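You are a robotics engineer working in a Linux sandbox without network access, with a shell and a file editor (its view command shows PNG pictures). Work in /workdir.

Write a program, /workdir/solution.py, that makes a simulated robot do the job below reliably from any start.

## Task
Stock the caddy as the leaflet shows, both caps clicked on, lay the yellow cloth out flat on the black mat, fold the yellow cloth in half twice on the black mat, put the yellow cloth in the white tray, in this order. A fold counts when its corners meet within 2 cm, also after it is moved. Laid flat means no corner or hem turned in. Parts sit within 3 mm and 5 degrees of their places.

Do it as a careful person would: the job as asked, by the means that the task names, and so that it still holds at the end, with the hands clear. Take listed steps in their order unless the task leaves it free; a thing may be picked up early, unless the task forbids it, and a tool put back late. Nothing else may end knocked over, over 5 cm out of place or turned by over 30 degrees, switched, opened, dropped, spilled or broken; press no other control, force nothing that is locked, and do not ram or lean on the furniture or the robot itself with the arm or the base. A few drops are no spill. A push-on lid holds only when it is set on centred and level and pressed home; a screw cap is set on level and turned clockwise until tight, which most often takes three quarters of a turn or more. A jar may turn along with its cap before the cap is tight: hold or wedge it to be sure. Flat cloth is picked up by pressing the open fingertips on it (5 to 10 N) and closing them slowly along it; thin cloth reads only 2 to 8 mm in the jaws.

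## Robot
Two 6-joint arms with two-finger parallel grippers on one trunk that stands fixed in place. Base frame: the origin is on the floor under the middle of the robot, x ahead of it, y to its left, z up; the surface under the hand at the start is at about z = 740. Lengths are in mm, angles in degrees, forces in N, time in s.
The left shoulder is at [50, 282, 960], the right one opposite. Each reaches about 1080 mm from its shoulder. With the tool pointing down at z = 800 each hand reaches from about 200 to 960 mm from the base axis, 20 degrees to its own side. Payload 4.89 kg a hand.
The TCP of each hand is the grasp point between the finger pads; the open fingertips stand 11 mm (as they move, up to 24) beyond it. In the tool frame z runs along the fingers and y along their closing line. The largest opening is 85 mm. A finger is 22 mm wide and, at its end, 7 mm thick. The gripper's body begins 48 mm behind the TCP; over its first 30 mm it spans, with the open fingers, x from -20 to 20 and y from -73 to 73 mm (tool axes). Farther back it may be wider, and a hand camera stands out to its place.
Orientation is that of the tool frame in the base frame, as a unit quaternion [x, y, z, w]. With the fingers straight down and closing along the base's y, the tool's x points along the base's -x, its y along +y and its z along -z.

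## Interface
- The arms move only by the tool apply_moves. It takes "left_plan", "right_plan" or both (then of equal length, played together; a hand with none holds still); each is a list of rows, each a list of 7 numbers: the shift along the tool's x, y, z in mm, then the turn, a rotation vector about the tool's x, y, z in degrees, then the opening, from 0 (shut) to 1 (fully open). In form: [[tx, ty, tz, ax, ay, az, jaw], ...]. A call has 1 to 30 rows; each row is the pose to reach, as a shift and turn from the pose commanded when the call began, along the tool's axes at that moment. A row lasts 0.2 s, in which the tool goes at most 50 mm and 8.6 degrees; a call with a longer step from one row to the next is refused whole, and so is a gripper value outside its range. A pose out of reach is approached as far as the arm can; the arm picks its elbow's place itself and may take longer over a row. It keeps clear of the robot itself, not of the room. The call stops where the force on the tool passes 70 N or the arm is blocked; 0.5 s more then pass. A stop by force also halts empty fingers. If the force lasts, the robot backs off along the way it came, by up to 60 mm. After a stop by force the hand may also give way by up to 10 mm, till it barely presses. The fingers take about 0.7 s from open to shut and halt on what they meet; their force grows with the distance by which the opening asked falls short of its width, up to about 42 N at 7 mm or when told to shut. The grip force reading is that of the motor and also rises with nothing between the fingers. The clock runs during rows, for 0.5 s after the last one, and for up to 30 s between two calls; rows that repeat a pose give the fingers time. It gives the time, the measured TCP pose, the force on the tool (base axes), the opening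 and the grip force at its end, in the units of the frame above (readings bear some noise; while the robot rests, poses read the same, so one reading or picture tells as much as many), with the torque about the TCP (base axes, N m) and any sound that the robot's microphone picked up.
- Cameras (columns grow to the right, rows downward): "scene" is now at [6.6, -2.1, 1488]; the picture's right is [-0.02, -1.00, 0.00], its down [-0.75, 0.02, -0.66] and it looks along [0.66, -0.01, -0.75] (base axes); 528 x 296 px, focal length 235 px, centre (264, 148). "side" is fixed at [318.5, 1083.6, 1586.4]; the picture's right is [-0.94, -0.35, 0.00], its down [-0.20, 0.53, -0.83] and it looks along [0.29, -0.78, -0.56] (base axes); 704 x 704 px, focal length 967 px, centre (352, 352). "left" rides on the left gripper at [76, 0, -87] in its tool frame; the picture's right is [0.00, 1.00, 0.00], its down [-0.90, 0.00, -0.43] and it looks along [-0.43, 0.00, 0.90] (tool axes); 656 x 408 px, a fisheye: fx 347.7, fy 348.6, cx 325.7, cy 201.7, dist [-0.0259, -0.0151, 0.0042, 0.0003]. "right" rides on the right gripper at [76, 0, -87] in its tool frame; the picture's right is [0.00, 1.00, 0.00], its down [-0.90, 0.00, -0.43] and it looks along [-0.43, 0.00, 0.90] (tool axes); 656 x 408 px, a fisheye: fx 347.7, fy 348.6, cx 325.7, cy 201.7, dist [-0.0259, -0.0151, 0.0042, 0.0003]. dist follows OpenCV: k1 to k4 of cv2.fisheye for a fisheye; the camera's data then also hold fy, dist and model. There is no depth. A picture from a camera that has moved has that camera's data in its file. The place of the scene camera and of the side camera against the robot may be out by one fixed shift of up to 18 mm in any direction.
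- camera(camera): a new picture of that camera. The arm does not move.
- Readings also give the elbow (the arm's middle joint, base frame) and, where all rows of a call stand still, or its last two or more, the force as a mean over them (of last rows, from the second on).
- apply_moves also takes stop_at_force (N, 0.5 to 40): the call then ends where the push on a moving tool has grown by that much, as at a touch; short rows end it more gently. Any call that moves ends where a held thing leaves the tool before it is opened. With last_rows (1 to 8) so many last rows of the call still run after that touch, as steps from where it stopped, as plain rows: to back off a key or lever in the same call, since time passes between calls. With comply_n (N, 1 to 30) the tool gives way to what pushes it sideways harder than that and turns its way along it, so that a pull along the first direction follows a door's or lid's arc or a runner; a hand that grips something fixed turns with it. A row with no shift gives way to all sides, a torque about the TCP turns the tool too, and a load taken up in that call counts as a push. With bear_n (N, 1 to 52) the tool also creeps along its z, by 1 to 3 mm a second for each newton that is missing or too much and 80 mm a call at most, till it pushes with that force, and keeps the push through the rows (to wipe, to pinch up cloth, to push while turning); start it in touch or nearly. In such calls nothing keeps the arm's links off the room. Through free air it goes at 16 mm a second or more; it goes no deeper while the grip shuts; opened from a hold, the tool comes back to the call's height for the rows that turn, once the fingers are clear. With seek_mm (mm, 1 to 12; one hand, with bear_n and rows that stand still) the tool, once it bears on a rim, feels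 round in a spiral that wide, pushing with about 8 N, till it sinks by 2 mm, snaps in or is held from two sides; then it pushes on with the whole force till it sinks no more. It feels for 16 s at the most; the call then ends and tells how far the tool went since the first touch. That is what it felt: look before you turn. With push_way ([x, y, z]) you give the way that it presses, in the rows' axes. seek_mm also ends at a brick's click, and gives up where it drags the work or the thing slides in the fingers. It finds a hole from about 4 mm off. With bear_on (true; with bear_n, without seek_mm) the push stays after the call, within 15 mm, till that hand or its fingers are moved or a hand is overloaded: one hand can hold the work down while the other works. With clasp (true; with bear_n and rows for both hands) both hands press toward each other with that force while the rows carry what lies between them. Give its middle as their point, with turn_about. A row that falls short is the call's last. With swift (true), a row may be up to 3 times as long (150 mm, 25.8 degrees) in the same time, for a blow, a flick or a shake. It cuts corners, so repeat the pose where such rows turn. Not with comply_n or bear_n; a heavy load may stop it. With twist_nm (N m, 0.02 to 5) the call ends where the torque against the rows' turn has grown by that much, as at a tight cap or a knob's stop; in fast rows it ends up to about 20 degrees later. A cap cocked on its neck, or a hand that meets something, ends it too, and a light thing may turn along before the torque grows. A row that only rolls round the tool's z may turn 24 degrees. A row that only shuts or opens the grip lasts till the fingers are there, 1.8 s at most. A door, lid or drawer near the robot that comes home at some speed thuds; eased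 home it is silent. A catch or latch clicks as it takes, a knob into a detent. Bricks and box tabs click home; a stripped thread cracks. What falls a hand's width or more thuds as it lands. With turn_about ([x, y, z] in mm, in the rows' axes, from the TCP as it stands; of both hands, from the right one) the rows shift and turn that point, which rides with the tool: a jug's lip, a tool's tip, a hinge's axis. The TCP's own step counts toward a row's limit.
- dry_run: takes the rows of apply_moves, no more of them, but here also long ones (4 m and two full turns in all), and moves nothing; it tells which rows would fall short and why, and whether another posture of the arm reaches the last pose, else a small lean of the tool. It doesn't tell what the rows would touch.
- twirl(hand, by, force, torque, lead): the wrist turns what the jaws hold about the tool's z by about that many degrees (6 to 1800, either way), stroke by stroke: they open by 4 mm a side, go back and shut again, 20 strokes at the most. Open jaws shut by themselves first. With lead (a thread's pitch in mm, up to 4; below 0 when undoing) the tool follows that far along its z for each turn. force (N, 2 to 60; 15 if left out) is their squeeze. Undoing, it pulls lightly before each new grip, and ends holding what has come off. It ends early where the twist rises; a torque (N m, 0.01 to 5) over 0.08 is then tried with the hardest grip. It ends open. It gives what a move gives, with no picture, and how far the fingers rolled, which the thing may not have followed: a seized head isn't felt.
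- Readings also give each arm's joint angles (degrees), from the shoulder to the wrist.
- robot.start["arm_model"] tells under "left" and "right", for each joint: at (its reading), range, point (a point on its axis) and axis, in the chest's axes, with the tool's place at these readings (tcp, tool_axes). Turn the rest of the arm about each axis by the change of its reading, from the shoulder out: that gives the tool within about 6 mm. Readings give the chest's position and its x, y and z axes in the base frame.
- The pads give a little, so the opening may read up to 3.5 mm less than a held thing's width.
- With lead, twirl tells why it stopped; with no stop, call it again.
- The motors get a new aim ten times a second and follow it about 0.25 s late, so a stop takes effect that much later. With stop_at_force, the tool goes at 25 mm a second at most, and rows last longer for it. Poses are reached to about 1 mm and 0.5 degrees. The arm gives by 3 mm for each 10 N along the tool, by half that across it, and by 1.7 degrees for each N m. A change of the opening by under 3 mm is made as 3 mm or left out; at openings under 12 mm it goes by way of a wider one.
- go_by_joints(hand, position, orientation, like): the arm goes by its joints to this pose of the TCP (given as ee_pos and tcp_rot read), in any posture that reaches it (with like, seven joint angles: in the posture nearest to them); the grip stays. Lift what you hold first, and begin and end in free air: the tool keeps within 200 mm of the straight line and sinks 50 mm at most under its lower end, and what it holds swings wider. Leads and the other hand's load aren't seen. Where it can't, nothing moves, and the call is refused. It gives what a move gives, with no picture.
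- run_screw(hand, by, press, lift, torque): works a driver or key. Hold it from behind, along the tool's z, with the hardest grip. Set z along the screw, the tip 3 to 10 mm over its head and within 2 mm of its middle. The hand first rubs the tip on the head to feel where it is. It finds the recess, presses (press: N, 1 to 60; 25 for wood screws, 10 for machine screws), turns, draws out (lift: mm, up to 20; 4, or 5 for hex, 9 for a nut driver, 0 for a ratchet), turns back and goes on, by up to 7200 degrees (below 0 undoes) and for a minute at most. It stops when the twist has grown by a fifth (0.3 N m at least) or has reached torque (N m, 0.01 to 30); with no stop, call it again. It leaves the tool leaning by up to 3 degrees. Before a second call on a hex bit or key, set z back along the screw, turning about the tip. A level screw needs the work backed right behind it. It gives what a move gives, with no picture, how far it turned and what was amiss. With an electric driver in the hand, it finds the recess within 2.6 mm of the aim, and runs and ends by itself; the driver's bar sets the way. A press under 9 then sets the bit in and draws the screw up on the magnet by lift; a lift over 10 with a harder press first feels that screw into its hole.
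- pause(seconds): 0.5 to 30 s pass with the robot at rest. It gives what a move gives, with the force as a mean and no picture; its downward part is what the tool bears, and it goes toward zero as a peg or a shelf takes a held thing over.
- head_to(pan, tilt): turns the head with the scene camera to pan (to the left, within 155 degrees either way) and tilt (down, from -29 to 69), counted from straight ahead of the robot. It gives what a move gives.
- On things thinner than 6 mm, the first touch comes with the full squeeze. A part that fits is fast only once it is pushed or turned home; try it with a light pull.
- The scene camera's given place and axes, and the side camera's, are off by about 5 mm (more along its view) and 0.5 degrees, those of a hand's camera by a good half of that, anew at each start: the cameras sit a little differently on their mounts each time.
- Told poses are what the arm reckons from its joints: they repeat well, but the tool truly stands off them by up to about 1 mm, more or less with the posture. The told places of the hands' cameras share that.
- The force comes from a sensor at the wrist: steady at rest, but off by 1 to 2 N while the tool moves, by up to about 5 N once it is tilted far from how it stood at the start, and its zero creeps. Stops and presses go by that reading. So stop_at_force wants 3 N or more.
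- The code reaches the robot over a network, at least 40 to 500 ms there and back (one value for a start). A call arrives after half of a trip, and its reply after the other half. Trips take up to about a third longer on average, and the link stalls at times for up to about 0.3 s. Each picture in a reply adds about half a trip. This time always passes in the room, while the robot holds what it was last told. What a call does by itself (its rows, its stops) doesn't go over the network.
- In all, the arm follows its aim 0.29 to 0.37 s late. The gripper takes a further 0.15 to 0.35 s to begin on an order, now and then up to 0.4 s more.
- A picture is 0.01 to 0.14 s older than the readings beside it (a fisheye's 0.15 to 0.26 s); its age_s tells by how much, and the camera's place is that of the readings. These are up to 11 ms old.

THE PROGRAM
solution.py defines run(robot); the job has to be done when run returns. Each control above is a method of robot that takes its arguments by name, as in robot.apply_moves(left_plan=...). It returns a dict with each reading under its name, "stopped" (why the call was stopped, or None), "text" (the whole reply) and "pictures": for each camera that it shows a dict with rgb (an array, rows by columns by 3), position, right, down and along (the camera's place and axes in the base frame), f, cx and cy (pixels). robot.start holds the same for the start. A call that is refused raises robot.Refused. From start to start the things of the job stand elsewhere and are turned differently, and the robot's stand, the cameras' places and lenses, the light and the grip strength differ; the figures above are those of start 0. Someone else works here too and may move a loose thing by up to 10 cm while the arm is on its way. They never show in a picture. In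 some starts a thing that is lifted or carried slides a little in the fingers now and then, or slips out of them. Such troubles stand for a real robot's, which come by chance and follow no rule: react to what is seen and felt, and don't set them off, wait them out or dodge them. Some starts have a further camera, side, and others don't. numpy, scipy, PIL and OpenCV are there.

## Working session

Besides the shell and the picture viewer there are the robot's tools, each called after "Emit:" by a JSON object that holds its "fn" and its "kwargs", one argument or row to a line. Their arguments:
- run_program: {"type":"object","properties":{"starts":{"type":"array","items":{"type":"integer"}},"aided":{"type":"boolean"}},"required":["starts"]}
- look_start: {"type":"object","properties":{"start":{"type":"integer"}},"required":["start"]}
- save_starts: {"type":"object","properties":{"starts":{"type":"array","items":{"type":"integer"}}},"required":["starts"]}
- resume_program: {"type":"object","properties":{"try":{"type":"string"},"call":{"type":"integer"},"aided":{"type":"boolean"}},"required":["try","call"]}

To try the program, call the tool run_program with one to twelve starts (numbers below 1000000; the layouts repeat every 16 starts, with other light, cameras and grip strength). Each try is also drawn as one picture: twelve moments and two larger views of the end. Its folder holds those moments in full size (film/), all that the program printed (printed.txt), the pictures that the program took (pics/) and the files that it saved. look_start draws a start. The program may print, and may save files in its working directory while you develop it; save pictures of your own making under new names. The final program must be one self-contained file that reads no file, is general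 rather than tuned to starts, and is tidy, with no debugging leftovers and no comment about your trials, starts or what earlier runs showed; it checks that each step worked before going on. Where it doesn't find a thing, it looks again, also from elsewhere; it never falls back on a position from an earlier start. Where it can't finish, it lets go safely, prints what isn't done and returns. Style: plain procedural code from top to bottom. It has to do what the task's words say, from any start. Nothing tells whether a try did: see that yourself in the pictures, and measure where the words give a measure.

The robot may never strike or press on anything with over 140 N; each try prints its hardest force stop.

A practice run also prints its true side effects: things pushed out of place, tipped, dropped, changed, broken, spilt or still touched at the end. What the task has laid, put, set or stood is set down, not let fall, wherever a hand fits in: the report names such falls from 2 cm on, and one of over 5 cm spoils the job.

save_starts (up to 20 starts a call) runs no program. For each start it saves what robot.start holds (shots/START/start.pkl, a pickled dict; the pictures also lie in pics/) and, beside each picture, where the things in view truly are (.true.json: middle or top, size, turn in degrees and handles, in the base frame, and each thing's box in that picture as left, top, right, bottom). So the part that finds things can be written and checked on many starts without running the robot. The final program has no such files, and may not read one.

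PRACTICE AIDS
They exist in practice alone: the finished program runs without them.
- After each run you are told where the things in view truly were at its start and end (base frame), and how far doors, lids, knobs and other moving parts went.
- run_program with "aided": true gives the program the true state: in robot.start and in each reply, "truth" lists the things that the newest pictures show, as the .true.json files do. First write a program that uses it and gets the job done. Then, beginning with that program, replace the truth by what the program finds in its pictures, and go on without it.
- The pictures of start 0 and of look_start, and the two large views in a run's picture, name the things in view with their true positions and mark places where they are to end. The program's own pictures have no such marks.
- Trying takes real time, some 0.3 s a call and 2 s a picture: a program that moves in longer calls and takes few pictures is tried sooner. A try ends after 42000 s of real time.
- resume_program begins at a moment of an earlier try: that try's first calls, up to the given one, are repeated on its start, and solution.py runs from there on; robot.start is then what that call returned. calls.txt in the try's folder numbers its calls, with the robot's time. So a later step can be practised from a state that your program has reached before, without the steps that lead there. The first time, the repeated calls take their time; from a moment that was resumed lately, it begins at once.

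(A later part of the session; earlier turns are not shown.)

```bash
cd /workdir && ls && wc -l src/*.py && cat src/a_head.py src/b_motion.py
```

```text
M17.pkl
build.py
dev.py
fake.py
kin.py
lib0.py
m0.npy
mont.py
pics
runs
sh.sh
shots
solution.py
src
start0
t1.py
t2.py
t3.py
t4.py
t5.py
t6.py
t7.py
t8.py
t9.py
top.py
tr.py
v
x_cloth.py
x_drop.py
x_flip.py
   95 src/a_head.py
   79 src/b_motion.py
  272 src/c_vision.py
  152 src/d_parts.py
  348 src/e_caddy.py
  123 src/f_outline.py
  237 src/g_spread.py
  112 src/h_fold.py
   13 src/x_main.py
   51 src/z_debug.py
 1482 total
"""Stock the cleaning caddy, then lay the yellow cloth flat, fold it twice and put it in the tray."""
import cv2
import numpy as np
from scipy.optimize import least_squares
from scipy.spatial.transform import Rotation

TABLE = 740.0
MAT = 742.0
UP = np.array([0.0, 0.0, 1.0])
HANDS = ("left", "right")
SIDE = {"left": 1, "right": -1}
ARM_BASE = {hand: np.array([60.0, 420.0 * side]) for hand, side in SIDE.items()}
WRIST_OFFSET = 133.0
FULL = 85.0  # widest opening of the jaws
CAMERA = np.array([76.0, 0.0, -87.0])  # place of a hand's camera in its tool frame

now = {}    # the latest readings
asked = {}  # the opening last asked of each hand, mm
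mount = {}  # how each hand's camera sits off its told place: shift in mm, turn in degrees
neutral = {}  # the mat's colour in each hand's camera, which all other colours are judged against


class Stuck(Exception):
    """A step of the job can't be finished."""


# ---------------------------------------------------------------- geometry

def unit(v):
    v = np.asarray(v, float)
    return v / np.maximum(np.linalg.norm(v, axis=-1, keepdims=True), 1e-9)


def length(v):
    return np.linalg.norm(v, axis=-1)


def heading(v):
    return np.degrees(np.arctan2(v[1], v[0]))


def toward(angle):
    a = np.radians(angle)
    return np.stack([np.cos(a), np.sin(a)], -1)


def wrap(angle, period=360):
    return (angle + period / 2) % period - period / 2


def at(xy, z):
    """Points with the given plan position at height z."""
    xy = np.asarray(xy, float)[..., :2]
    return np.concatenate([xy, np.broadcast_to(z, xy.shape[:-1])[..., None]], -1)


def turn(rotvec):
    return Rotation.from_rotvec(np.array(rotvec, float), degrees=True).as_matrix()


def rotvec(matrix):
    return Rotation.from_matrix(matrix).as_rotvec(degrees=True)


def swing(a, b):
    """The shortest turn that takes direction a to direction b."""
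    axis = np.cross(a, b)
    return turn(unit(axis) * np.degrees(np.arctan2(length(axis), np.dot(a, b))))


def down(yaw, pitch=0.0):
    """Tool pointing down. Its camera looks toward yaw, and a negative pitch leans the fingers that way."""
    return turn(UP * yaw) @ turn([0, pitch, 0]) @ np.diag([-1.0, 1.0, -1.0])


def middle_yaw(hand, place):
    """The yaw at which the wrist is in the middle of its range when the tool points down at this place."""
    out = np.asarray(place)[:2] - ARM_BASE[hand]
    return heading(out) + SIDE[hand] * np.degrees(np.arcsin(min(1, WRIST_OFFSET / length(out))))


def lean_and_yaw(hand, place, axes):
    lean = swing(-UP, axes[:, 2])
    middle = middle_yaw(hand, place)
    return np.r_[rotvec(lean), middle + wrap(heading(-(lean.T @ axes)[:, 0]) - middle)]


def tip(opening):
    """How far the fingertips stand beyond the TCP."""
    return np.sqrt(57.15 ** 2 - (opening / 2 - 5.8) ** 2) - 32.8


def ramp(value, zero, one):
    return np.clip((value - zero) / (one - zero), 0, 1)


# ---------------------------------------------------------------- moving

def pose(hand, readings=now):
    return np.array(readings[hand + "_ee_pos"], float), Rotation.from_quat(readings[hand + "_tcp_rot"]).as_matrix()


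def note(reply):
    now.clear()
    now.update(reply)


def fell_short(reply):
    return any("approached as far" in key for key in reply)


def as_rows(path, place, axes):
    return [[*map(float, (p - place) @ axes), *map(float, rotvec(axes.T @ a)), float(w / FULL)] for p, a, w in path]


def play(robot, paths, **options):
    """Run one path of (place, axes, opening) a hand. True if it ran to its end."""
    for first in range(0, len(next(iter(paths.values()))), 30):
        plans = {hand + "_plan": as_rows(path[first:first + 30], *(path[first - 1][:2] if first else pose(hand)))
                 for hand, path in paths.items()}
        asked.update({hand: path[:first + 30][-1][2] for hand, path in paths.items()})
        note(robot.apply_moves(**plans, **options))
        if now["stopped"] or fell_short(now):
            return False
    return True


def go_through(robot, ways, step=45, ease=1, settle=0, **options):
    """Take each hand through its list of goals (place, axes, opening); what is None or left out stays as it is."""
    knots, openings = {}, dict(asked)
    for hand, goals in ways.items():
        state = [*pose(hand), asked[hand]]
        knots[hand] = []
        for goal in [(), *goals]:
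            state = [old if new is None else new for old, new in zip(state, (*goal, None, None, None))]
            knots[hand].append(np.r_[state[0], lean_and_yaw(hand, *state[:2])])
        openings[hand] = state[2]
    spans = np.diff(list(knots.values()), axis=1)
    rows = np.maximum(length(spans[..., :3]) / step, (length(spans[..., 3:6]) + np.abs(spans[..., 6])) / 8.2).max(0)
    times = np.r_[0, np.cumsum(rows + 1e-6)]
    count = int(np.ceil(times[-1]))
    ticks = times[-1] * np.r_[np.cumsum(np.convolve(np.ones(count) / count, np.ones(ease) / ease)), np.ones(settle)]
    paths = {}
    for hand in ways:
        states = np.transpose([np.interp(ticks, times, column) for column in np.transpose(knots[hand])])
        paths[hand] = [(v[:3], turn(v[3:6]) @ down(v[6]), openings[hand]) for v in states]
    return play(robot, paths, **options)


def go_all(robot, goals, **options):
    return go_through(robot, {hand: [goal] for hand, goal in goals.items()}, **options)


def go(robot, hand, place=None, axes=None, opening=None, **options):
    return go_all(robot, {hand: (place, axes, opening)}, **options)


def shift(robot, hand, by, **options):
    return go(robot, hand, pose(hand)[0] + by, **options)


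def rise(robot, hands, z, **options):
    low = {hand: (at(pose(hand)[0], z),) for hand in hands if pose(hand)[0][2] < z - 3}
    return not low or go_all(robot, low, **options)


def jaws(robot, hands, opening):
    return play(robot, {hand: [(*pose(hand), opening)] for hand in hands})


def park(robot, hands):
    rise(robot, hands, 900)
    go_all(robot, {hand: ([430, 440 * SIDE[hand], 1000], down(0), FULL) for hand in hands})
```

```bash
cd /workdir && cat src/c_vision.py src/f_outline.py
```

```text
# ---------------------------------------------------------------- pictures

def make_view(picture, hand, readings):
    view = dict(picture, hand=hand)
    view["axes"] = np.array([picture["right"], picture["down"], picture["along"]], float)
    view["smooth"] = cv2.GaussianBlur(picture["rgb"].astype(np.float32), (0, 0), 0.8)
    view["tones"] = tones(view["smooth"])
    view["relief"] = tones(view["smooth"] + 20) * np.float32([1.6, 2.0, 1.0])
    place, axes = pose(hand, readings)
    half, end = readings[hand + "_width"] / 2, tip(readings[hand + "_width"])
    clear = np.ones(picture["rgb"].shape[:2], np.float32)
    for side in (-1, 1):
        pad = [(x, half + y, end + z) for x in (-12, 12) for y in (-1, 9) for z in (1, -45)]
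        link = [(x, half + y, end + z) for x in (-15, 15) for y, z in ((0, -36), (9, -22), (30, -40), (36, -62), (0, -62))]
        for corners in (pad, link):
            pixels = project(view, place + (np.array(corners) * [1, side, 1]) @ axes.T)
            cv2.fillConvexPoly(clear, cv2.convexHull(np.round(pixels).astype(np.int32)), 0)
    clear[:3] = clear[-25:] = clear[:, :3] = clear[:, -3:] = 0
    view["clear"] = clear
    return view


def look(robot, hand):
    return make_view(robot.camera(camera=hand)["pictures"][hand], hand, now)


def look_from(robot, hand, place, yaw, pitch=0.0):
    """Put the hand's camera at this place and take a picture."""
    axes = down(yaw, pitch)
    go(robot, hand, place - axes @ CAMERA, axes, settle=2)
    return look(robot, hand)


def look_both_ways(robot, hand, spot, z):
    """Two opposite views of one spot, which between them show how the camera sits on the hand."""
    yaws = middle_yaw(hand, spot) + np.array([-85, 85])
    if lean_and_yaw(hand, *pose(hand))[3] > yaws.mean():
        yaws = yaws[::-1]
    return [look_from(robot, hand, at(spot[:2] - CAMERA[0] * toward(yaw), z), yaw) for yaw in yaws]


def project(view, points, offset=None):
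    """The pixels at which points of the base frame show."""
    offset = mount[view["hand"]] if offset is None else offset
    d = (points - np.asarray(view["position"])) @ (turn(offset[3:]) @ view["axes"]).T + offset[:3]
    r = np.maximum(np.hypot(d[..., 0], d[..., 1]), 1e-9)
    angle = np.minimum(np.arctan2(r, d[..., 2]), 1.5)
    if view.get("model") == "fisheye":
        bent = angle * np.polyval([*view["dist"][::-1], 1], angle ** 2)
    else:
        bent = np.tan(angle)
    return d[..., :2] * (bent / r)[..., None] * [view["f"], view.get("fy", view["f"])] + [view["cx"], view["cy"]]


def sample(image, pixels):
    """Values of an image at pixels of any array shape; zero outside."""
    flat = np.asarray(pixels, np.float32).reshape(-1, 2)
    block = np.pad(flat, ((0, 256 - len(flat) % 256), (0, 0))).reshape(-1, 256, 2)
    values = cv2.remap(image, block, None, cv2.INTER_LINEAR).reshape(-1, *image.shape[2:])
    return values[:len(flat)].reshape(*pixels.shape[:-1], *image.shape[2:])


def plan_grid(low, high, step):
    """Plan positions, indexed by x and y."""
    return np.stack(np.meshgrid(*(np.arange(a, b, step) for a, b in zip(low, high)), indexing="ij"), -1).astype(float)


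def tones(rgb):
    """Warmth, greenness and lightness, on a log scale so that light and colour cast only add to them."""
    r, g, b = np.moveaxis(np.log(rgb + 8), -1, 0)
    return np.stack([r - b, g - (r + b) / 2, g], -1)


def balance(views):
    """Take the black mat, the dark area in front of the robot, as the camera's neutral colour."""
    spots = at(plan_grid((420, -200), (840, 220), 8), MAT)
    seen = np.vstack([sample(v["tones"], project(v, spots))[shown(v, spots) > 0.99] for v in views])
    dark = seen[:, 2] < np.percentile(seen[:, 2], 20) + 0.25
    neutral[views[0]["hand"]] = np.median(seen[dark], 0)


COLOURS = {  # for warmth, greenness and lightness: the edges (none, full) of each colour
    "teal": ([(-0.1, -0.3)], [(0.14, 0.24)], [(-0.1, 0.3)]),
    "blue": ([(-0.06, -0.18)], [(0.2, 0.14)], []),
    "white": ([(0.42, 0.28), (-0.12, -0.03)], [(0.15, 0.09)], [(0.25, 0.5)]),
    "bristle": ([(0.42, 0.28), (-0.02, 0.07)], [(0.15, 0.09)], [(0.7, 0.45)]),
    "brown": ([(0.62, 0.76), (1.25, 1.1)], [(-0.08, 0.0), (0.22, 0.15)], []),
    "red": ([(0.3, 0.55)], [(-0.03, -0.14)], []),
    "green": ([(-0.35, -0.2), (0.4, 0.25)], [(0.07, 0.16)], []),
    "black": ([(0.35, 0.2), (-0.3, -0.15)], [(0.18, 0.1)], [(0.55, 0.35)]),
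    "wood": ([(0.33, 0.45), (0.85, 0.72)], [(0.02, 0.05), (0.16, 0.12)], []),
    "yellow": ([(0.55, 0.8)], [(0.14, 0.24)], []),
}


def colour_at(view, colour, points):
    """How much each point shows this colour, from 0 to 1."""
    if colour not in view:
        tone = view["tones"] - neutral[view["hand"]]
        share = view["clear"].copy()
        for k, limits in enumerate(COLOURS[colour]):
            for none, full in limits:
                share *= ramp(tone[..., k], none, full)
        view[colour] = share
    return sample(view[colour], project(view, points))


def shown(view, points):
    return colour_at(view, "clear", points)


def edge_pixels(view, points, tangents):
    pixels = project(view, points)
    return pixels, unit(project(view, points + 0.1 * tangents) - pixels)[..., ::-1] * [1, -1]


def edge_support(view, points, tangents):
    """How clearly the picture has edges along these points, summed over their last axis."""
    pixels, normals = edge_pixels(view, points, tangents)
    across, along = (length(sample(view["relief"], pixels + 1.3 * d) - sample(view["relief"], pixels - 1.3 * d))
                     for d in (normals, normals[..., ::-1] * [1, -1]))
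    return (np.tanh(np.maximum(across - 1.5 * along, 0) / 0.2) * shown(view, points)).sum(-1)


def nearest_edges(view, points, tangents, reach):
    """For each point of a model's edges: the strongest edge across it, the edge's normal, and whether there is one."""
    pixels, normals = edge_pixels(view, points, tangents)
    steps = np.arange(-reach - 2.25, reach + 2.3, 0.125)
    lines = [sample(view[kind], pixels[:, None] + steps[:, None] * normals[:, None]) for kind in ("relief", "smooth")]
    contrast, slope = (length(line[:, 16:] - line[:, :-16]) for line in lines)
    steps = steps[8:-8]
    peak = (contrast >= np.roll(contrast, 1, 1)) & (contrast >= np.roll(contrast, -1, 1)) & (np.abs(steps) < reach + 0.7)
    merit = contrast * peak * (1 - 0.3 * (steps / (reach + 2)) ** 2)
    # The log scale finds edges in any light but draws them toward their dark side; the plain values place them.
    close = np.abs(steps - steps[merit.argmax(1), None]) <= 1.25
    found = pixels + steps[(slope * close).argmax(1), None] * normals
    in_view = shown(view, points) > 0.5
    return found, normals, in_view & (merit.max(1) > 0.06), in_view


def fit_edges(views, edges_of, place, axes, slack, reaches=(6, 4, 2.5, 1.5), calibrate=False):
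    """Move a model till its edges lie on those in the views.

    slack: how far it may shift (mm) and turn (degrees) along and about its own axes.
    Gives the place, the axes and the share of its edges that were met. With calibrate, the camera's mount is fitted too.
    """
    hand = views[0]["hand"]
    x = np.r_[np.zeros(6), mount[hand] if calibrate else []]
    prior = np.r_[slack, [3, 3, 4, 0.3, 0.3, 0.3] if calibrate else []]

    def moved(x):
        return place + axes @ x[:3], axes @ turn(x[3:6])

    def misses(x):
        p, a = moved(x)
        offset = x[6:] if calibrate else None
        return np.concatenate([((project(view, p + points @ a.T, offset) - found) * normals).sum(1)
                               for view, points, found, normals in matches])

    for reach in reaches:
        p, a = moved(x)
        matches, count = [], 0
        for view in views:
            points, tangents = edges_of((view["position"] - p) @ a)
            found, normals, good, in_view = nearest_edges(view, p + points @ a.T, tangents @ a.T, reach)
            matches.append((view, points[good], found[good], normals[good]))
            count += in_view.sum()
        scale = reach / 3

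        def costs(x):
            miss = misses(x)
            return np.r_[np.sign(miss) * np.sqrt(np.log1p((miss / scale) ** 2)), x / prior]

        x = least_squares(costs, x, x_scale=prior, max_nfev=12).x
        if calibrate:
            mount[hand] = x[6:]
    return (*moved(x), (np.abs(misses(x)) < 0.8).sum() / max(count, 20))


def ring(centre, radius, count=40):
    out = at(toward(np.arange(count) * 360 / count), 0)
    return centre + radius * out, np.cross(UP, out)


def frame_edges(half_x, half_y, trim, count):
    """Points and tangents along the sides of a rectangle, short of its corners."""
    corners = np.array([[1, 1, 0], [-1, 1, 0], [-1, -1, 0], [1, -1, 0]]) * [half_x, half_y, 0]
    sides = []
    for a, b in zip(corners, np.roll(corners, -1, 0)):
        along = unit(b - a)
        sides.append((np.linspace(a + trim * along, b - trim * along, count), np.tile(along, (count, 1))))
    return sides


def joined(curves):
    return np.vstack([c[0] for c in curves]), np.vstack([c[1] for c in curves])


def match_plan(views, colour, z, low, high, pattern, radius, yaws, step):
    """The best place, yaw and score for a flat pattern of one colour at height z.

    pattern gives, for positions in the thing's own frame, 1 where the colour belongs, -1 where it doesn't, else 0.
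    """
    grid = plan_grid(low, high, step)
    seen = sum(shown(view, at(grid, z)) for view in views)
    image = (2 * sum(colour_at(view, colour, at(grid, z)) for view in views) - seen) / np.maximum(seen, 1)
    reach = step * np.ceil(radius / step)
    around = plan_grid((-reach, -reach), (reach + 1, reach + 1), step)
    best = None, 0.0, -1.0
    for yaw in yaws:
        kernel = pattern(around @ turn(UP * yaw)[:2, :2]).astype(np.float32)
        kernel /= np.where(kernel > 0, 2 * (kernel > 0).sum(), 2 * (kernel < 0).sum())
        score = cv2.filter2D(image, -1, kernel, borderType=cv2.BORDER_CONSTANT)
        if score.max() > best[2]:
            best = grid[np.unravel_index(score.argmax(), score.shape)], yaw, score.max()
    return best


def outside_box(xy, half_x, half_y):
    """How far positions lie outside a rectangle; negative inside."""
    return np.maximum(np.abs(xy[..., 0]) - half_x, np.abs(xy[..., 1]) - half_y)


# ---------------------------------------------------------------- the mat

MAT_HALF = (229.0, 249.5)


def mat_edges(eye):
    return joined(frame_edges(*MAT_HALF, 20, 60))


def mat_pattern(xy):
    out = outside_box(xy, *MAT_HALF)
    return np.where((out > -40) & (out < 15), -np.sign(out), 0)


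def find_mat(robot, hand):
    """Find the mat with this hand's camera and calibrate that on it. Gives its middle and axes."""
    side, views = SIDE[hand], []
    for place, yaw, pitch in (((610, 130 * side, 1150), -90 * side, 12), ((520, 0, 1150), 0, 5),
                              ((680, 0, 1150), 0, 15), ((560, -80 * side, 1150), -90 * side, 12)):
        views.append(look_from(robot, hand, place, yaw, pitch))
        if len(views) == 2:
            balance(views)
        if len(views) >= 2:
            middle, yaw, score = match_plan(views, "black", MAT, (200, -500), (1100, 500), mat_pattern, 360, range(-30, 31, 2), 5)
            if score > 0.3:
                break
    else:
        raise Stuck("the black mat was not found")
    slack = [10, 10, 0.05, 0.05, 0.05, 3]
    *mat, met = fit_edges(views, mat_edges, at(middle, MAT), turn(UP * yaw), slack, (9, 6, 4, 2.5, 1.5), True)
    views += look_both_ways(robot, hand, on_mat(mat, -185, 205 * side), 980)
    *mat, met = fit_edges(views, mat_edges, *mat, slack, (6, 4, 2.5, 1.5), True)
    trace("mat", hand, score, mat[0], heading(mat[1][:, 0]), met, mount[hand], neutral[hand])
    return mat


def on_mat(mat, x, y):
    return (mat[0] + mat[1] @ [x, y, 0])[:2]



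def in_mat(mat, points):
    """Plan positions in the mat's own frame."""
    return (np.asarray(points)[..., :2] - mat[0][:2]) @ mat[1][:2, :2]


def floor_at(mat, point):
    return MAT if outside_box(in_mat(mat, point), *MAT_HALF) < 0 else TABLE


# ---------------------------------------------------------------- seeing the cloth

CLOTH = 290.0  # the length of its sides


def left_of(v):
    return np.stack([-v[..., 1], v[..., 0]], -1)


def area_of(outline):
    return cv2.contourArea(np.float32(outline), True)


def depth_in(outline, point):
    """How far a point lies inside an outline; negative outside."""
    return cv2.pointPolygonTest(np.float32(outline), (float(point[0]), float(point[1])), True)


def trace_outline(views, low, high, z=MAT + 2):
    """The cloth's outline in plan, anticlockwise with a point every 2 mm, and whether all of it was in view."""
    grid = at(plan_grid(low, high, 1.5), z)
    seen = sum(shown(view, grid) for view in views)
    weights = [shown(view, grid) * unit(view["position"] - grid)[..., 2] ** 16 for view in views]
    yellow = sum(w * colour_at(view, "yellow", grid) for w, view in zip(weights, views)) / (sum(weights) + 1e-12)
    blobs = cv2.findContours(np.uint8(cv2.GaussianBlur(yellow, (0, 0), 0.7).T > 0.5), cv2.RETR_EXTERNAL, cv2.CHAIN_APPROX_NONE)[0]
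    cells = max(blobs, key=cv2.contourArea)[:, 0] if blobs else None
    if cells is None or cv2.contourArea(cells) < 900:
        return None, False
    whole = (cv2.erode(np.uint8(seen > 0.5), np.ones((7, 7)))[tuple(cells.T)] == 0).sum() < 4
    points = np.mean([np.roll(grid[tuple(cells.T)][:, :2], k, 0) for k in (-1, 0, 1)], 0)
    points = points if area_of(points) > 0 else points[::-1]
    along = np.r_[0, np.cumsum(length(np.diff(points, axis=0)))]
    return np.transpose([np.interp(np.arange(0, along[-1], 2), along, column) for column in points.T]), whole


def see_cloth(robot, mat, hand="right"):
    """The cloth's outline, from as many views as it takes to see all of it."""
    views, outline = [], None
    for x, y, pitch in ((-170, 50 * SIDE[hand], 5), (-10, 70 * SIDE[hand], 0), (50, -330, -12), (-170, -330, 5), (-60, 150, -10)):
        if hand == "right" or y > -200:
            rise(robot, [hand], 900)
            views.append(look_from(robot, hand, at(on_mat(mat, x, y), 1170), 0, pitch))
            outline, whole = trace_outline(views, mat[0][:2] - [330, 600], mat[0][:2] + [560, 450])
            if whole and len(views) > 1:
                break
    if outline is None:
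        raise Stuck("the yellow cloth was not found")
    trace("outline", len(views), whole, area_of(outline) / CLOTH ** 2, in_mat(mat, outline).min(0), in_mat(mat, outline).max(0))
    keep("outline", (views, outline))
    return outline


def corners_of(outline):
    """The outline's sharp corners: their index, place, the ways of the sides before and after, and their angle."""
    before, after = np.roll(outline, 18, 0) - outline, np.roll(outline, -18, 0) - outline
    angles = (heading(before.T) - heading(after.T)) % 360
    sharpest = angles <= np.min([np.roll(angles, k) for k in range(-12, 13)], 0)
    corners = []
    for i in np.flatnonzero(sharpest & (angles < 128)):
        sides = [outline[(i + way * np.arange(6, 31)) % len(outline)] for way in (-1, 1)]
        back, ahead = (unit(side[-8:].mean(0) - side[:8].mean(0)) for side in sides)
        corners.append(dict(index=i, place=outline[i], back=back, ahead=ahead, angle=(heading(back) - heading(ahead)) % 360))
    return corners


def stretch_of(outline, first, last):
    return outline[np.arange(first, first + (last - first) % len(outline) + 1) % len(outline)]


def bow_of(points):
    """How far a stretch of outline strays from the straight line between its ends."""
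    return np.abs((points - points[0]) @ left_of(unit(points[-1] - points[0]))).max()


def whole_hems(outline):
    """The stretches of the outline that look like a whole hem: their two corners, and how far they are from perfect."""
    corners, hems = corners_of(outline), []
    for a, b in zip(corners, corners[1:] + corners[:1]):
        span = length(b["place"] - a["place"])
        if CLOTH - 50 < span < CLOTH + 14:
            bow = bow_of(stretch_of(outline, a["index"], b["index"]))
            flaw = abs(span - CLOTH) / 40 + bow / 30 + (abs(a["angle"] - 90) + abs(b["angle"] - 90)) / 40
            if flaw < 2.2:
                hems.append((a, b, flaw))
    return hems


def quad_of(outline):
    """The corners, anticlockwise, of the four-sided figure whose sides best follow the outline."""
    corners = cv2.boxPoints(cv2.minAreaRect(np.float32(outline))).astype(float)
    corners = corners if area_of(corners) > 0 else corners[::-1]
    ends = [length(outline - corner).argmin() for corner in corners]
    lines = []
    for k in range(4):
        side = stretch_of(outline, ends[k], ends[(k + 1) % 4])
        if len(side) < 20:
            return corners
        way, point = cv2.fitLine(np.float32(side[4:-4]), cv2.DIST_HUBER, 0, 0.01, 0.01).reshape(2, 2)
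        lines.append(np.r_[left_of(way), -left_of(way) @ point])
    meets = np.cross(np.roll(lines, 1, 0), lines)
    return meets[:, :2] / meets[:, 2:] if np.abs(meets[:, 2]).min() > 0.5 else corners


def lies_flat(mat, outline):
    """Whether the whole cloth is spread on the mat, with no corner or hem turned in."""
    quad = quad_of(outline)
    sides = length(quad - np.roll(quad, 1, 0))
    missing = [-depth_in(outline, corner) for corner in quad]
    trace("flat?", area_of(outline) / CLOTH ** 2, sides, np.array(missing))
    return (area_of(outline) > 0.96 * CLOTH ** 2 and sides.min() > CLOTH - 11 and max(missing) < 9
            and outside_box(in_mat(mat, outline), *MAT_HALF).max() < -5)


def still_there(view, outline, place):
    """Whether the cloth near a place still lies as the outline has it."""
    spots = plan_grid(place[:2] - 70, place[:2] + 71, 10).reshape(-1, 2)
    depths = np.array([depth_in(outline, spot) for spot in spots])
    telling = (np.abs(depths) > 12) & (shown(view, at(spots, MAT)) > 0.9)
    agree = ((colour_at(view, "yellow", at(spots, MAT)) > 0.4) == (depths > 0))[telling]
    trace("still there", agree.mean(), len(agree))
    return agree.sum() >= 0.8 * len(agree)
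```

```bash
cd /workdir && cat src/g_spread.py src/h_fold.py src/x_main.py src/z_debug.py x_cloth.py build.py
```

```text
# ---------------------------------------------------------------- laying the cloth out

PINCH = 34.0  # the opening with which cloth is pinched
MIDDLE = (20.0, -50.0)  # where on the mat the cloth is laid out, well away from the caddy


def other(hand):
    return HANDS[hand == "left"]


def fingertips(hand):
    place, axes = pose(hand)
    return place + axes[:, 2] * tip(0)


def tips_at(point, yaw, lean=(0.0, 0.0)):
    """The pose with the shut fingertips at a point and the hand leaning toward lean, whose length is in degrees."""
    axes = turn(at(left_of(np.asarray(lean, float)), 0)) @ down(yaw)
    return point - axes[:, 2] * tip(0), axes


def yaw_across(hand, place, way):
    """The yaw at which the fingers close along a way, with the camera on the hand's own side."""
    liked = middle_yaw(hand, place) - 45 * SIDE[hand]
    return liked + wrap(heading(way) + 90 - liked, 180)


def has_cloth(hand):
    return asked[hand] == 0 and now[hand + "_width"] > 0.4


def pinch(robot, mat, outline, grips, opening=PINCH):
    """Pinch the cloth at a (place, closing way) for each hand. True if they all hold it."""
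    hands = list(grips)
    floors = {hand: floor_at(mat, place) + tip(opening) for hand, (place, _) in grips.items()}
    rise(robot, hands, 890)
    if not go_all(robot, {hand: (at(place, 890), down(yaw_across(hand, place, way)), opening) for hand, (place, way) in grips.items()}):
        return False
    go_all(robot, {hand: (at(grips[hand][0], floors[hand] + 45),) for hand in hands}, ease=2)
    for hand in hands:
        go(robot, hand, at(grips[hand][0], floors[hand] + 5), step=5, stop_at_force=4)
    if outline is not None and not still_there(look(robot, hands[0]), outline, grips[hands[0]][0]):
        return False
    play(robot, {hand: [(*pose(hand), opening)] * 8 for hand in hands}, bear_n=5)
    jaws(robot, hands, 0)
    go_all(robot, {hand: (pose(hand)[0] + 10 * UP,) for hand in hands}, step=5)
    keep("shot", [look(robot, hand) for hand in hands])
    return all(has_cloth(hand) for hand in hands)


def leave_cloth(robot, hands):
    """Bring whatever cloth these hands hold down to the table, open them and lift them clear."""
    holding = [hand for hand in hands if has_cloth(hand) and pose(hand)[0][2] > 800]
    if holding:
        go_all(robot, {hand: (at(pose(hand)[0], min(pose(hand)[0][2], 880)),) for hand in holding}, ease=2)
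        go_all(robot, {hand: (at(pose(hand)[0], 790),) for hand in holding}, step=5, stop_at_force=5)
    jaws(robot, hands, 50)
    rise(robot, hands, 900, step=30)


def lay_train(robot, mat, hand, yaw):
    """Let the cloth hang from one hand and lay it down stretched out behind it, toward the robot."""
    y, lean = MIDDLE[1] + 20, -40 * unit(on_mat(mat, 170, 0) - ARM_BASE[hand])
    start = fingertips(hand)
    lifted = go_through(robot, {hand: [(pose(hand)[0] + UP * max(900 - start[2], 0),),
                                       tips_at(at(on_mat(mat, 60, y), 1180), yaw, lean),
                                       tips_at(at(on_mat(mat, 170, y), 1170), yaw, lean)]}, step=35, ease=5, settle=5)
    keep("shot", robot.camera(camera="scene"))
    return lifted and go_through(robot, {hand: [tips_at(at(on_mat(mat, -190, y), MAT + 45), yaw),
                                                tips_at(at(on_mat(mat, -235, y), MAT + 20), yaw)]}, ease=2)


def tip_grip(outline, point):
    """Where and along which way to pinch the outline's tip at this point."""
    near = outline[length(outline - point) < 50]
    inward = unit(near.mean(0) - point)
    if depth_in(outline, point + 24 * inward) < 5:
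        inward = unit(outline.mean(0) - point)
    return point + 24 * inward, inward


def take_tip(robot, mat, outline, attempt):
    """Pinch one of the cloth's outermost tips. Gives the hand that holds it, or None."""
    hand = "left" if in_mat(mat, outline.mean(0))[1] > 60 else "right"
    merit = length(outline - outline.mean(0)) - 3 * np.maximum(length(outline - ARM_BASE[hand]) - 860, 0)
    merit -= 3 * np.maximum(-MAT_HALF[0] - in_mat(mat, outline)[:, 0], 0)
    for _ in range(attempt % 3):
        merit[length(outline - outline[merit.argmax()]) < 60] = -1000
    point = outline[merit.argmax()]
    out = unit(point - outline.mean(0))
    close, _ = trace_outline([look_from(robot, hand, at(point, 1030), middle_yaw(hand, point), 5)], point - 90, point + 90)
    if close is not None:
        point = close[((close - point) @ out - 0.3 * length(close - point)).argmax()]
        if pinch(robot, mat, None, {hand: tip_grip(close, point)}, 44):
            return hand
    leave_cloth(robot, [hand])
    return None


def hem_grip(outline, end):
    """A grip on a hem some way from the corner at the end of the train, or None if that corner doesn't lie open."""
    corner = min(corners_of(outline), key=lambda c: length(c["place"] - end), default=None)
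    if corner is None or length(corner["place"] - end) > 15 or not 68 < corner["angle"] < 110:
        trace("end corner", corner and corner["angle"])
        return None
    best = 0, None
    for way in (-1, 1):
        side = outline[(corner["index"] + way * np.arange(75)) % len(outline)]
        run = max(n for n in range(3, 76) if n == 3 or bow_of(side[:n]) < 5)
        inward = way * left_of(unit(side[run - 1] - side[0]))
        best = max(best, (run, (side[min(int(0.65 * run), 42)] + 13 * inward, inward)), key=lambda b: b[0])
        trace("end corner", corner["angle"], 2 * run)
    return best[1] if best[0] >= 38 else None


def open_out(robot, mat, hand):
    """From one hand's hold on any part of the cloth, lay it down with a whole hem lying open.

    The end of the hanging cloth is a corner. The hands take that in turn till the cloth hangs by a corner, at full
    length. Then the free hand takes a hem near the end, and the cloth is laid down stretched between the two.
    """
    turns = 0
    for _ in range(7):
        if not lay_train(robot, mat, hand, -SIDE[hand] * (90, 20, -50, 150)[turns % 4]) or not has_cloth(hand):
            break
        free, held = other(hand), fingertips(hand)[:2]
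        view = look_from(robot, free, at(on_mat(mat, 110, MIDDLE[1] + 20 + 130 * SIDE[free]), 1080), -90 * SIDE[free], 4)
        outline, _ = trace_outline([view], mat[0][:2] - [150, 300], mat[0][:2] + [300, 300])
        keep("outline", ([view], outline))
        if outline is None:
            break
        end = outline[length(outline - held).argmax()]
        full_length = length(end - held) > 1.2 * CLOTH
        trace("train", hand, length(end - held), in_mat(mat, end))
        grip = hem_grip(outline, end) if full_length else None
        if grip:
            if pinch(robot, mat, outline, {free: grip}):
                lay_stretched(robot, mat)
                break
            turns += 1
        elif full_length and turns < 2:
            turns += 1
        elif pinch(robot, mat, None, {free: tip_grip(outline, end)}):
            hand, free, turns = free, hand, 0
        leave_cloth(robot, [free])
        park(robot, [free])


def between_hands(mat, x, z, span, lean=0.0):
    """Poses of both hands, side by side over the mat and leaning toward the robot."""
    yaw = heading(mat[1][:, 0])
    return {hand: tips_at(at(on_mat(mat, x, MIDDLE[1] + side * span / 2), z), yaw - 90 * side, -lean * toward(yaw))
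            for hand, side in SIDE.items()}


def carry_between(robot, mat, span, stations, **options):
    poses = [between_hands(mat, x, z, span, *lean) for x, z, *lean in stations]
    moved = go_through(robot, {hand: [both[hand] for both in poses] for hand in HANDS}, **options)
    return moved and all(has_cloth(hand) for hand in HANDS)


def hang_between(robot, mat, span):
    """Lift the cloth by both hands and swing it round till it hangs across the mat."""
    left, right = fingertips("left"), fingertips("right")
    first, last = heading(left - right), heading(mat[1][:, 1])
    yaws = {hand: lean_and_yaw(hand, *pose(hand))[3] for hand in HANDS}
    ways = {hand: [] for hand in HANDS}
    for share, z in ((0, 830), (0.25, 920), (0.5, 990), (0.75, 1040), (1, 1065)):
        middle = (1 - share) * (left + right)[:2] / 2 + share * on_mat(mat, 40, MIDDLE[1])
        across = toward(first + share * wrap(last - first)) * (span / 2 - 10 * np.sin(np.pi * share))
        for hand, side in SIDE.items():
            ways[hand].append(tips_at(at(middle + side * across, z), (1 - share) * yaws[hand] + share * (last - 90 - 90 * side)))
    return go_through(robot, ways, step=35, ease=4, settle=2) and all(has_cloth(hand) for hand in HANDS)


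def lay_stretched(robot, mat):
    span = length(fingertips("left") - fingertips("right"))
    if hang_between(robot, mat, span):
        keep("shot", robot.camera(camera="scene"))
        carry_between(robot, mat, span, [(120, 1040), (120, 1000), (-80, MAT + 40), (-140, MAT + 20)], ease=3)


def lay_by_hem(robot, mat, outline, a, b):
    """Take a hem by its two corners, let the cloth hang and lay it down toward the robot."""
    inward = left_of(unit(b["place"] - a["place"]))
    grips = []
    for corner, hem, side in ((a, a["ahead"], a["back"]), (b, b["back"], b["ahead"])):
        grips.append((corner["place"] + 14 * hem + 13 * side, inward))
    grips.sort(key=lambda grip: -in_mat(mat, grip[0])[1])
    span = length(grips[0][0] - grips[1][0])
    if not (pinch(robot, mat, outline, dict(zip(HANDS, grips))) and hang_between(robot, mat, span)):
        return
    span = max(span, min(span + 15, CLOTH - 30))
    keep("shot", robot.camera(camera="scene"))
    near = MIDDLE[0] - CLOTH / 2
    if inward @ mat[1][:2, 0] < 0:
        # The cloth comes down on its other face, and the pinched hem on top of it: leaning fingers let that spring open.
        if carry_between(robot, mat, span, [(195, 1050, 20), (195, 1020, 20), (near + 75, MAT + 45, 50), (near + 30, MAT + 24, 50)], ease=3):
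            slip_off(robot, HANDS, -mat[1][:2, 0])
    elif carry_between(robot, mat, span, [(195, 1050, 20), (195, 1020, 20), (near + 65, MAT + 35), (near + 19, MAT + 10)], ease=3):
        jaws(robot, HANDS, 19)
        go_all(robot, {hand: (pose(hand)[0] + mat[1] @ [-5, 0, 60],) for hand in HANDS})


def slip_off(robot, hands, way):
    """Open leaning fingers and draw them out from under the hem."""
    keep("shot", [look(robot, hand) for hand in hands])
    jaws(robot, hands, 32)
    keep("shot", [look(robot, hand) for hand in hands])
    go_through(robot, {hand: [(pose(hand)[0] + at(way * out, up),) for out, up in ((50, 0), (70, 30))] for hand in hands}, step=12)
    keep("shot", [look(robot, hand) for hand in hands])


def spread_cloth(robot, mat):
    """Work on the cloth till it lies flat on the mat. Gives its outline."""
    misses = lays = 0
    for _ in range(14):
        outline = see_cloth(robot, mat)
        if lies_flat(mat, outline):
            return outline
        hems = whole_hems(outline) if area_of(outline) > 0.4 * CLOTH ** 2 and lays < 4 else []
        trace("hems", [(in_mat(mat, a["place"]).round(), in_mat(mat, b["place"]).round(), round(flaw, 2)) for a, b, flaw in hems])
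        if hems:
            a, b, _ = min(hems, key=lambda hem: hem[2] - 0.8 * unit(hem[1]["place"] - hem[0]["place"]) @ mat[1][:2, 1])
            lay_by_hem(robot, mat, outline, a, b)
            lays += 1
        else:
            hand, lays = take_tip(robot, mat, outline, misses), 0
            misses = 0 if hand else misses + 1
            if hand:
                park(robot, [other(hand)])
                open_out(robot, mat, hand)
        leave_cloth(robot, HANDS)
        park(robot, ["left"])
    raise Stuck("the cloth could not be laid out flat")


# ---------------------------------------------------------------- folding the cloth and putting it away

TRAY_HALF = 102.5
TRAY_RIM = 764.0


def quad_toward(outline, way):
    """The outline's four corners, anticlockwise, beginning with the two that lie farthest back along a way."""
    quad = quad_of(outline)
    return np.roll(quad, -((quad + np.roll(quad, -1, 0)) @ way).argmin(), 0)


def arc_over(start, end, yaw, height, last_z, angles):
    way = unit(end - start)
    return [tips_at(at(start + (end - start) * (1 - np.cos(a)) / 2, MAT + last_z * a / np.pi + height * np.sin(a)), yaw, way * 50 * a / np.pi)
            for a in np.radians(angles)]


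def fold_once(robot, mat, outline):
    """Fold the far hem onto the near one."""
    far_right, far_left, near_left, near_right = quad_toward(outline, -mat[1][:2, 0])
    across, way = unit(far_left - far_right), unit(near_left + near_right - far_left - far_right)
    grips = {"left": (far_left - 14 * across + 13 * way, way), "right": (far_right + 14 * across + 13 * way, way)}
    if not pinch(robot, mat, outline, grips):
        return
    goals = {"left": near_left, "right": near_right}
    for angles in (range(20, 101, 20), range(120, 181, 20)):
        ends = {hand: goals[hand] - 14 * SIDE[hand] * across - 30 * way for hand in HANDS}
        if not go_through(robot, {hand: arc_over(grips[hand][0], ends[hand], yaw_across(hand, *grips[hand]), 75, 26, angles) for hand in HANDS}, step=25, ease=2, settle=1):
            return
        for hand in HANDS:
            seen, _ = trace_outline([look(robot, hand)], goals[hand] - 70, goals[hand] + 70)
            if seen is not None:
                corner = seen[(seen @ (way + SIDE[hand] * across)).argmax()]
                trace("lower corner", hand, goals[hand], corner)
                if length(corner - goals[hand]) < 35:
                    goals[hand] = corner
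    slip_off(robot, HANDS, way)


def fold_again(robot, mat, outline):
    """Fold the left end onto the right one."""
    far_left, near_left, near_right, far_right = quad_toward(outline, -mat[1][:2, 1])
    way = unit(near_right + far_right - near_left - far_left)
    start, end = 0.6 * near_left + 0.4 * far_left + 13 * way, 0.6 * near_right + 0.4 * far_right - 30 * way
    if not pinch(robot, mat, outline, {"right": (start, way)}):
        return
    for angles in (range(20, 101, 20), range(120, 181, 20)):
        if not go_through(robot, {"right": arc_over(start, end, yaw_across("right", start, way), 75, 29, angles)}, step=25, ease=2, settle=1):
            return
        seen, _ = trace_outline([look(robot, "right")], near_right - 70, near_right + 70)
        if seen is not None:
            corner = seen[(seen @ (way - left_of(way))).argmax()]
            trace("lower corner", near_right, corner)
            if length(corner - near_right) < 35:
                end, near_right = end + corner - near_right, corner
    slip_off(robot, ["right"], way)


def tray_pattern(xy):
    out = outside_box(xy, TRAY_HALF, TRAY_HALF)
    return np.where((out > -30) & (out < 12), -np.sign(out), 0)


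def find_tray(robot, mat):
    """The middle of the tray's rim, and its axes."""
    for x, y in ((-70, -365), (-130, -440), (20, -300)):
        spot = on_mat(mat, x, y)
        for _ in range(2):
            rise(robot, ["right"], 900)
            view = look_from(robot, "right", at(spot, 1120), 0, 22)
            before = spot
            spot, yaw, score = match_plan([view], "white", TRAY_RIM, spot - 280, spot + 280, tray_pattern, 170, range(-44, 46, 2), 3)
            trace("tray", spot, yaw, score)
            if score < 0.5:
                break
            if length(spot - before) < 50:
                return at(spot, TRAY_RIM), turn(UP * yaw)
    raise Stuck("the white tray was not found")


def put_away(robot, mat, outline):
    tray = find_tray(robot, mat)
    far_left, near_left, near_right, far_right = quad = quad_toward(outline, -mat[1][:2, 1])
    inward = left_of(unit(far_right - near_right))
    grip = 0.62 * near_right + 0.38 * far_right + 18 * inward
    if not pinch(robot, mat, outline, {"right": (grip, inward)}, 46):
        return
    yaw = heading(tray[1][:, 0])
    x, y = (grip - quad.mean(0)) @ -left_of(inward), (grip - quad.mean(0)) @ inward
    ways = [tips_at(at(grip + 40 * inward, MAT + 90), yaw), tips_at(at(grip + 60 * inward, MAT + 200), yaw), tips_at(at(on_mat(tray, x, 60), MAT + 200), yaw)]
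    if not go_through(robot, {"right": ways}, step=25, ease=4, settle=4):
        return
    keep("shot", (robot.camera(camera="scene"), look(robot, "right")))
    ways = [tips_at(at(on_mat(tray, x, side), MAT + z), yaw) for side, z in ((65, 150), (50, 120), (y + 25, 50), (y, 16))]
    if go_through(robot, {"right": ways}, step=15, ease=2):
        keep("shot", look(robot, "right"))
        jaws(robot, ["right"], 40)
        keep("shot", look(robot, "right"))


def fold_and_put_away(robot, mat):
    outline = spread_cloth(robot, mat)
    for step in (fold_once, fold_again, put_away):
        step(robot, mat, outline)
        leave_cloth(robot, HANDS)
        park(robot, ["left"])
        outline = see_cloth(robot, mat)
        trace("AFTER", step.__name__, length(quad_of(outline) - np.roll(quad_of(outline), 1, 0)))
    keep("shot", look_both_ways(robot, "right", outline.mean(0), 1000))

def run(robot):
    note(robot.start)
    for hand in HANDS:
        asked[hand], mount[hand] = FULL, np.zeros(6)
    try:
        park(robot, ["right"])
        mat = find_mat(robot, "left")
        caddy = stock_caddy(robot, mat)
        look_both_ways(robot, "left", caddy[0], 980)
        print("stocked")
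    except Stuck as trouble:
        print("Not done:", trouble)


import pickle as _pk, time as _time, sys as _sys
np.set_printoptions(precision=2, suppress=True, linewidth=220)
_log = []
_n = [0]
def _w(*a):
    with open('log.txt', 'a') as f: f.write(' '.join('%.2f' % x if isinstance(x, (float, np.floating)) else str(x).replace('\n', '') for x in a) + '\n')
def trace(*a): _w('  #', *a)
def keep(name, obj):
    if name == 'outline' and obj[1] is not None:
        views, o = obj; c = (o.min(0) + o.max(0)) / 2; g = at(plan_grid(c - 230, c + 230, 1.0)[:460, :460], MAT + 2)
        w = [shown(v, g) * unit(v['position'] - g)[..., 2] ** 16 + 1e-12 for v in views]
        im = (sum(a[..., None] * sample(v['rgb'], project(v, g)) for a, v in zip(w, views)) / sum(w)[..., None]).astype(np.uint8)
        for p in o[::3]: cv2.circle(im, tuple(np.round(p - c + 230).astype(int)[::-1].tolist()), 0, (255, 0, 0), -1)
        cv2.imwrite('o%03d.png' % _n[0], im[::-1, ::-1, ::-1])
_T0 = _time.time()
LIMIT = 2700
class _Spy:
    def __init__(self, robot): self.r = robot; self.start = robot.start; self.Refused = robot.Refused; self.T = {}
    def __getattr__(self, name):
        f = getattr(self.r, name)
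        def call(**k):
            if _time.time() - _T0 > LIMIT: raise Stuck('time')
            t0 = _time.time(); r = f(**k); _n[0] += 1
            fr = _sys._getframe(1); names = []
            while fr and fr.f_code.co_name != 'run': names.append(fr.f_code.co_name); fr = fr.f_back
            who = '/'.join([n for n in names if n not in ('play', 'go_all', 'go', 'look', 'look_from')][:2][::-1])
            if name == 'camera':
                p = r['pictures'][k['camera']]
                _pk.dump((dict(p, rgb=None), r.get('truth'), {a: b for a, b in now.items() if a not in ('pictures', 'arm_model')}, dict(mount), dict(neutral)), open('%03d_%s.pkl' % (_n[0], k['camera']), 'wb'))
                new = []
                for t in r.get('truth') or []:
                    if t['name'] == 'yellow cloth': v = (np.array(t['own_corners']).astype(int).tolist(), t['lies_open'], t['top_z'])
                    elif 'tilt' in t: v = ([int(x) for x in t['centre']], t['tilt'])
                    else: continue
                    if self.T.get(t['name']) != v: new.append((t['name'], *v))
                    self.T[t['name']] = v
                _w(_n[0], 'CAM', k['camera'], who, *new)
            elif name != 'dry_run':
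                hs = [h for h in HANDS if h + '_plan' in k] or HANDS
                _w(_n[0], who, len(k.get(hs[0] + '_plan', [])), 't%.0f' % r['time_s'], '%.0fs' % (_time.time() - t0),
                   *['%s %s F%s w%s g%.0f' % (h[0], r[h + '_ee_pos'], [round(x) for x in r[h + '_force']], r[h + '_width'], r[h + '_finger_force']) for h in hs],
                   (r['stopped'] or '')[11:75], r.get('heard', ''), *[a[:40] for a in r if 'approached' in a or 'meet' in a])
            return r
        return call
_run = run
def run(robot):
    t0 = _time.time()
    _run(_Spy(robot))
    _w('real time', _time.time() - t0)
def run(robot):
    note(robot.start)
    for hand in HANDS:
        asked[hand], mount[hand] = FULL, np.zeros(6)
    try:
        park(robot, ["right"])
        mat = find_mat(robot, "left")
        park(robot, ["left"])
        find_mat(robot, "right")
        fold_and_put_away(robot, mat)
    except Stuck as trouble:
        print("Not done:", trouble)
import glob,sys,re
final='final' in sys.argv
fs=sorted(glob.glob('src/[a-x]_*.py'))
s=''.join(open(f).read() for f in fs)
for a in sys.argv[1:]:
    if a.endswith('.py'): s+='\n\n'+open(a).read()
if final: s=''.join(l for l in s.splitlines(True) if not re.match(r'\s*(trace|keep)\(',l))
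else: s+=open('src/z_debug.py').read()
compile(s,'s','exec'); open('solution.py','w').write(s); print(len(s.splitlines()),'lines')
```

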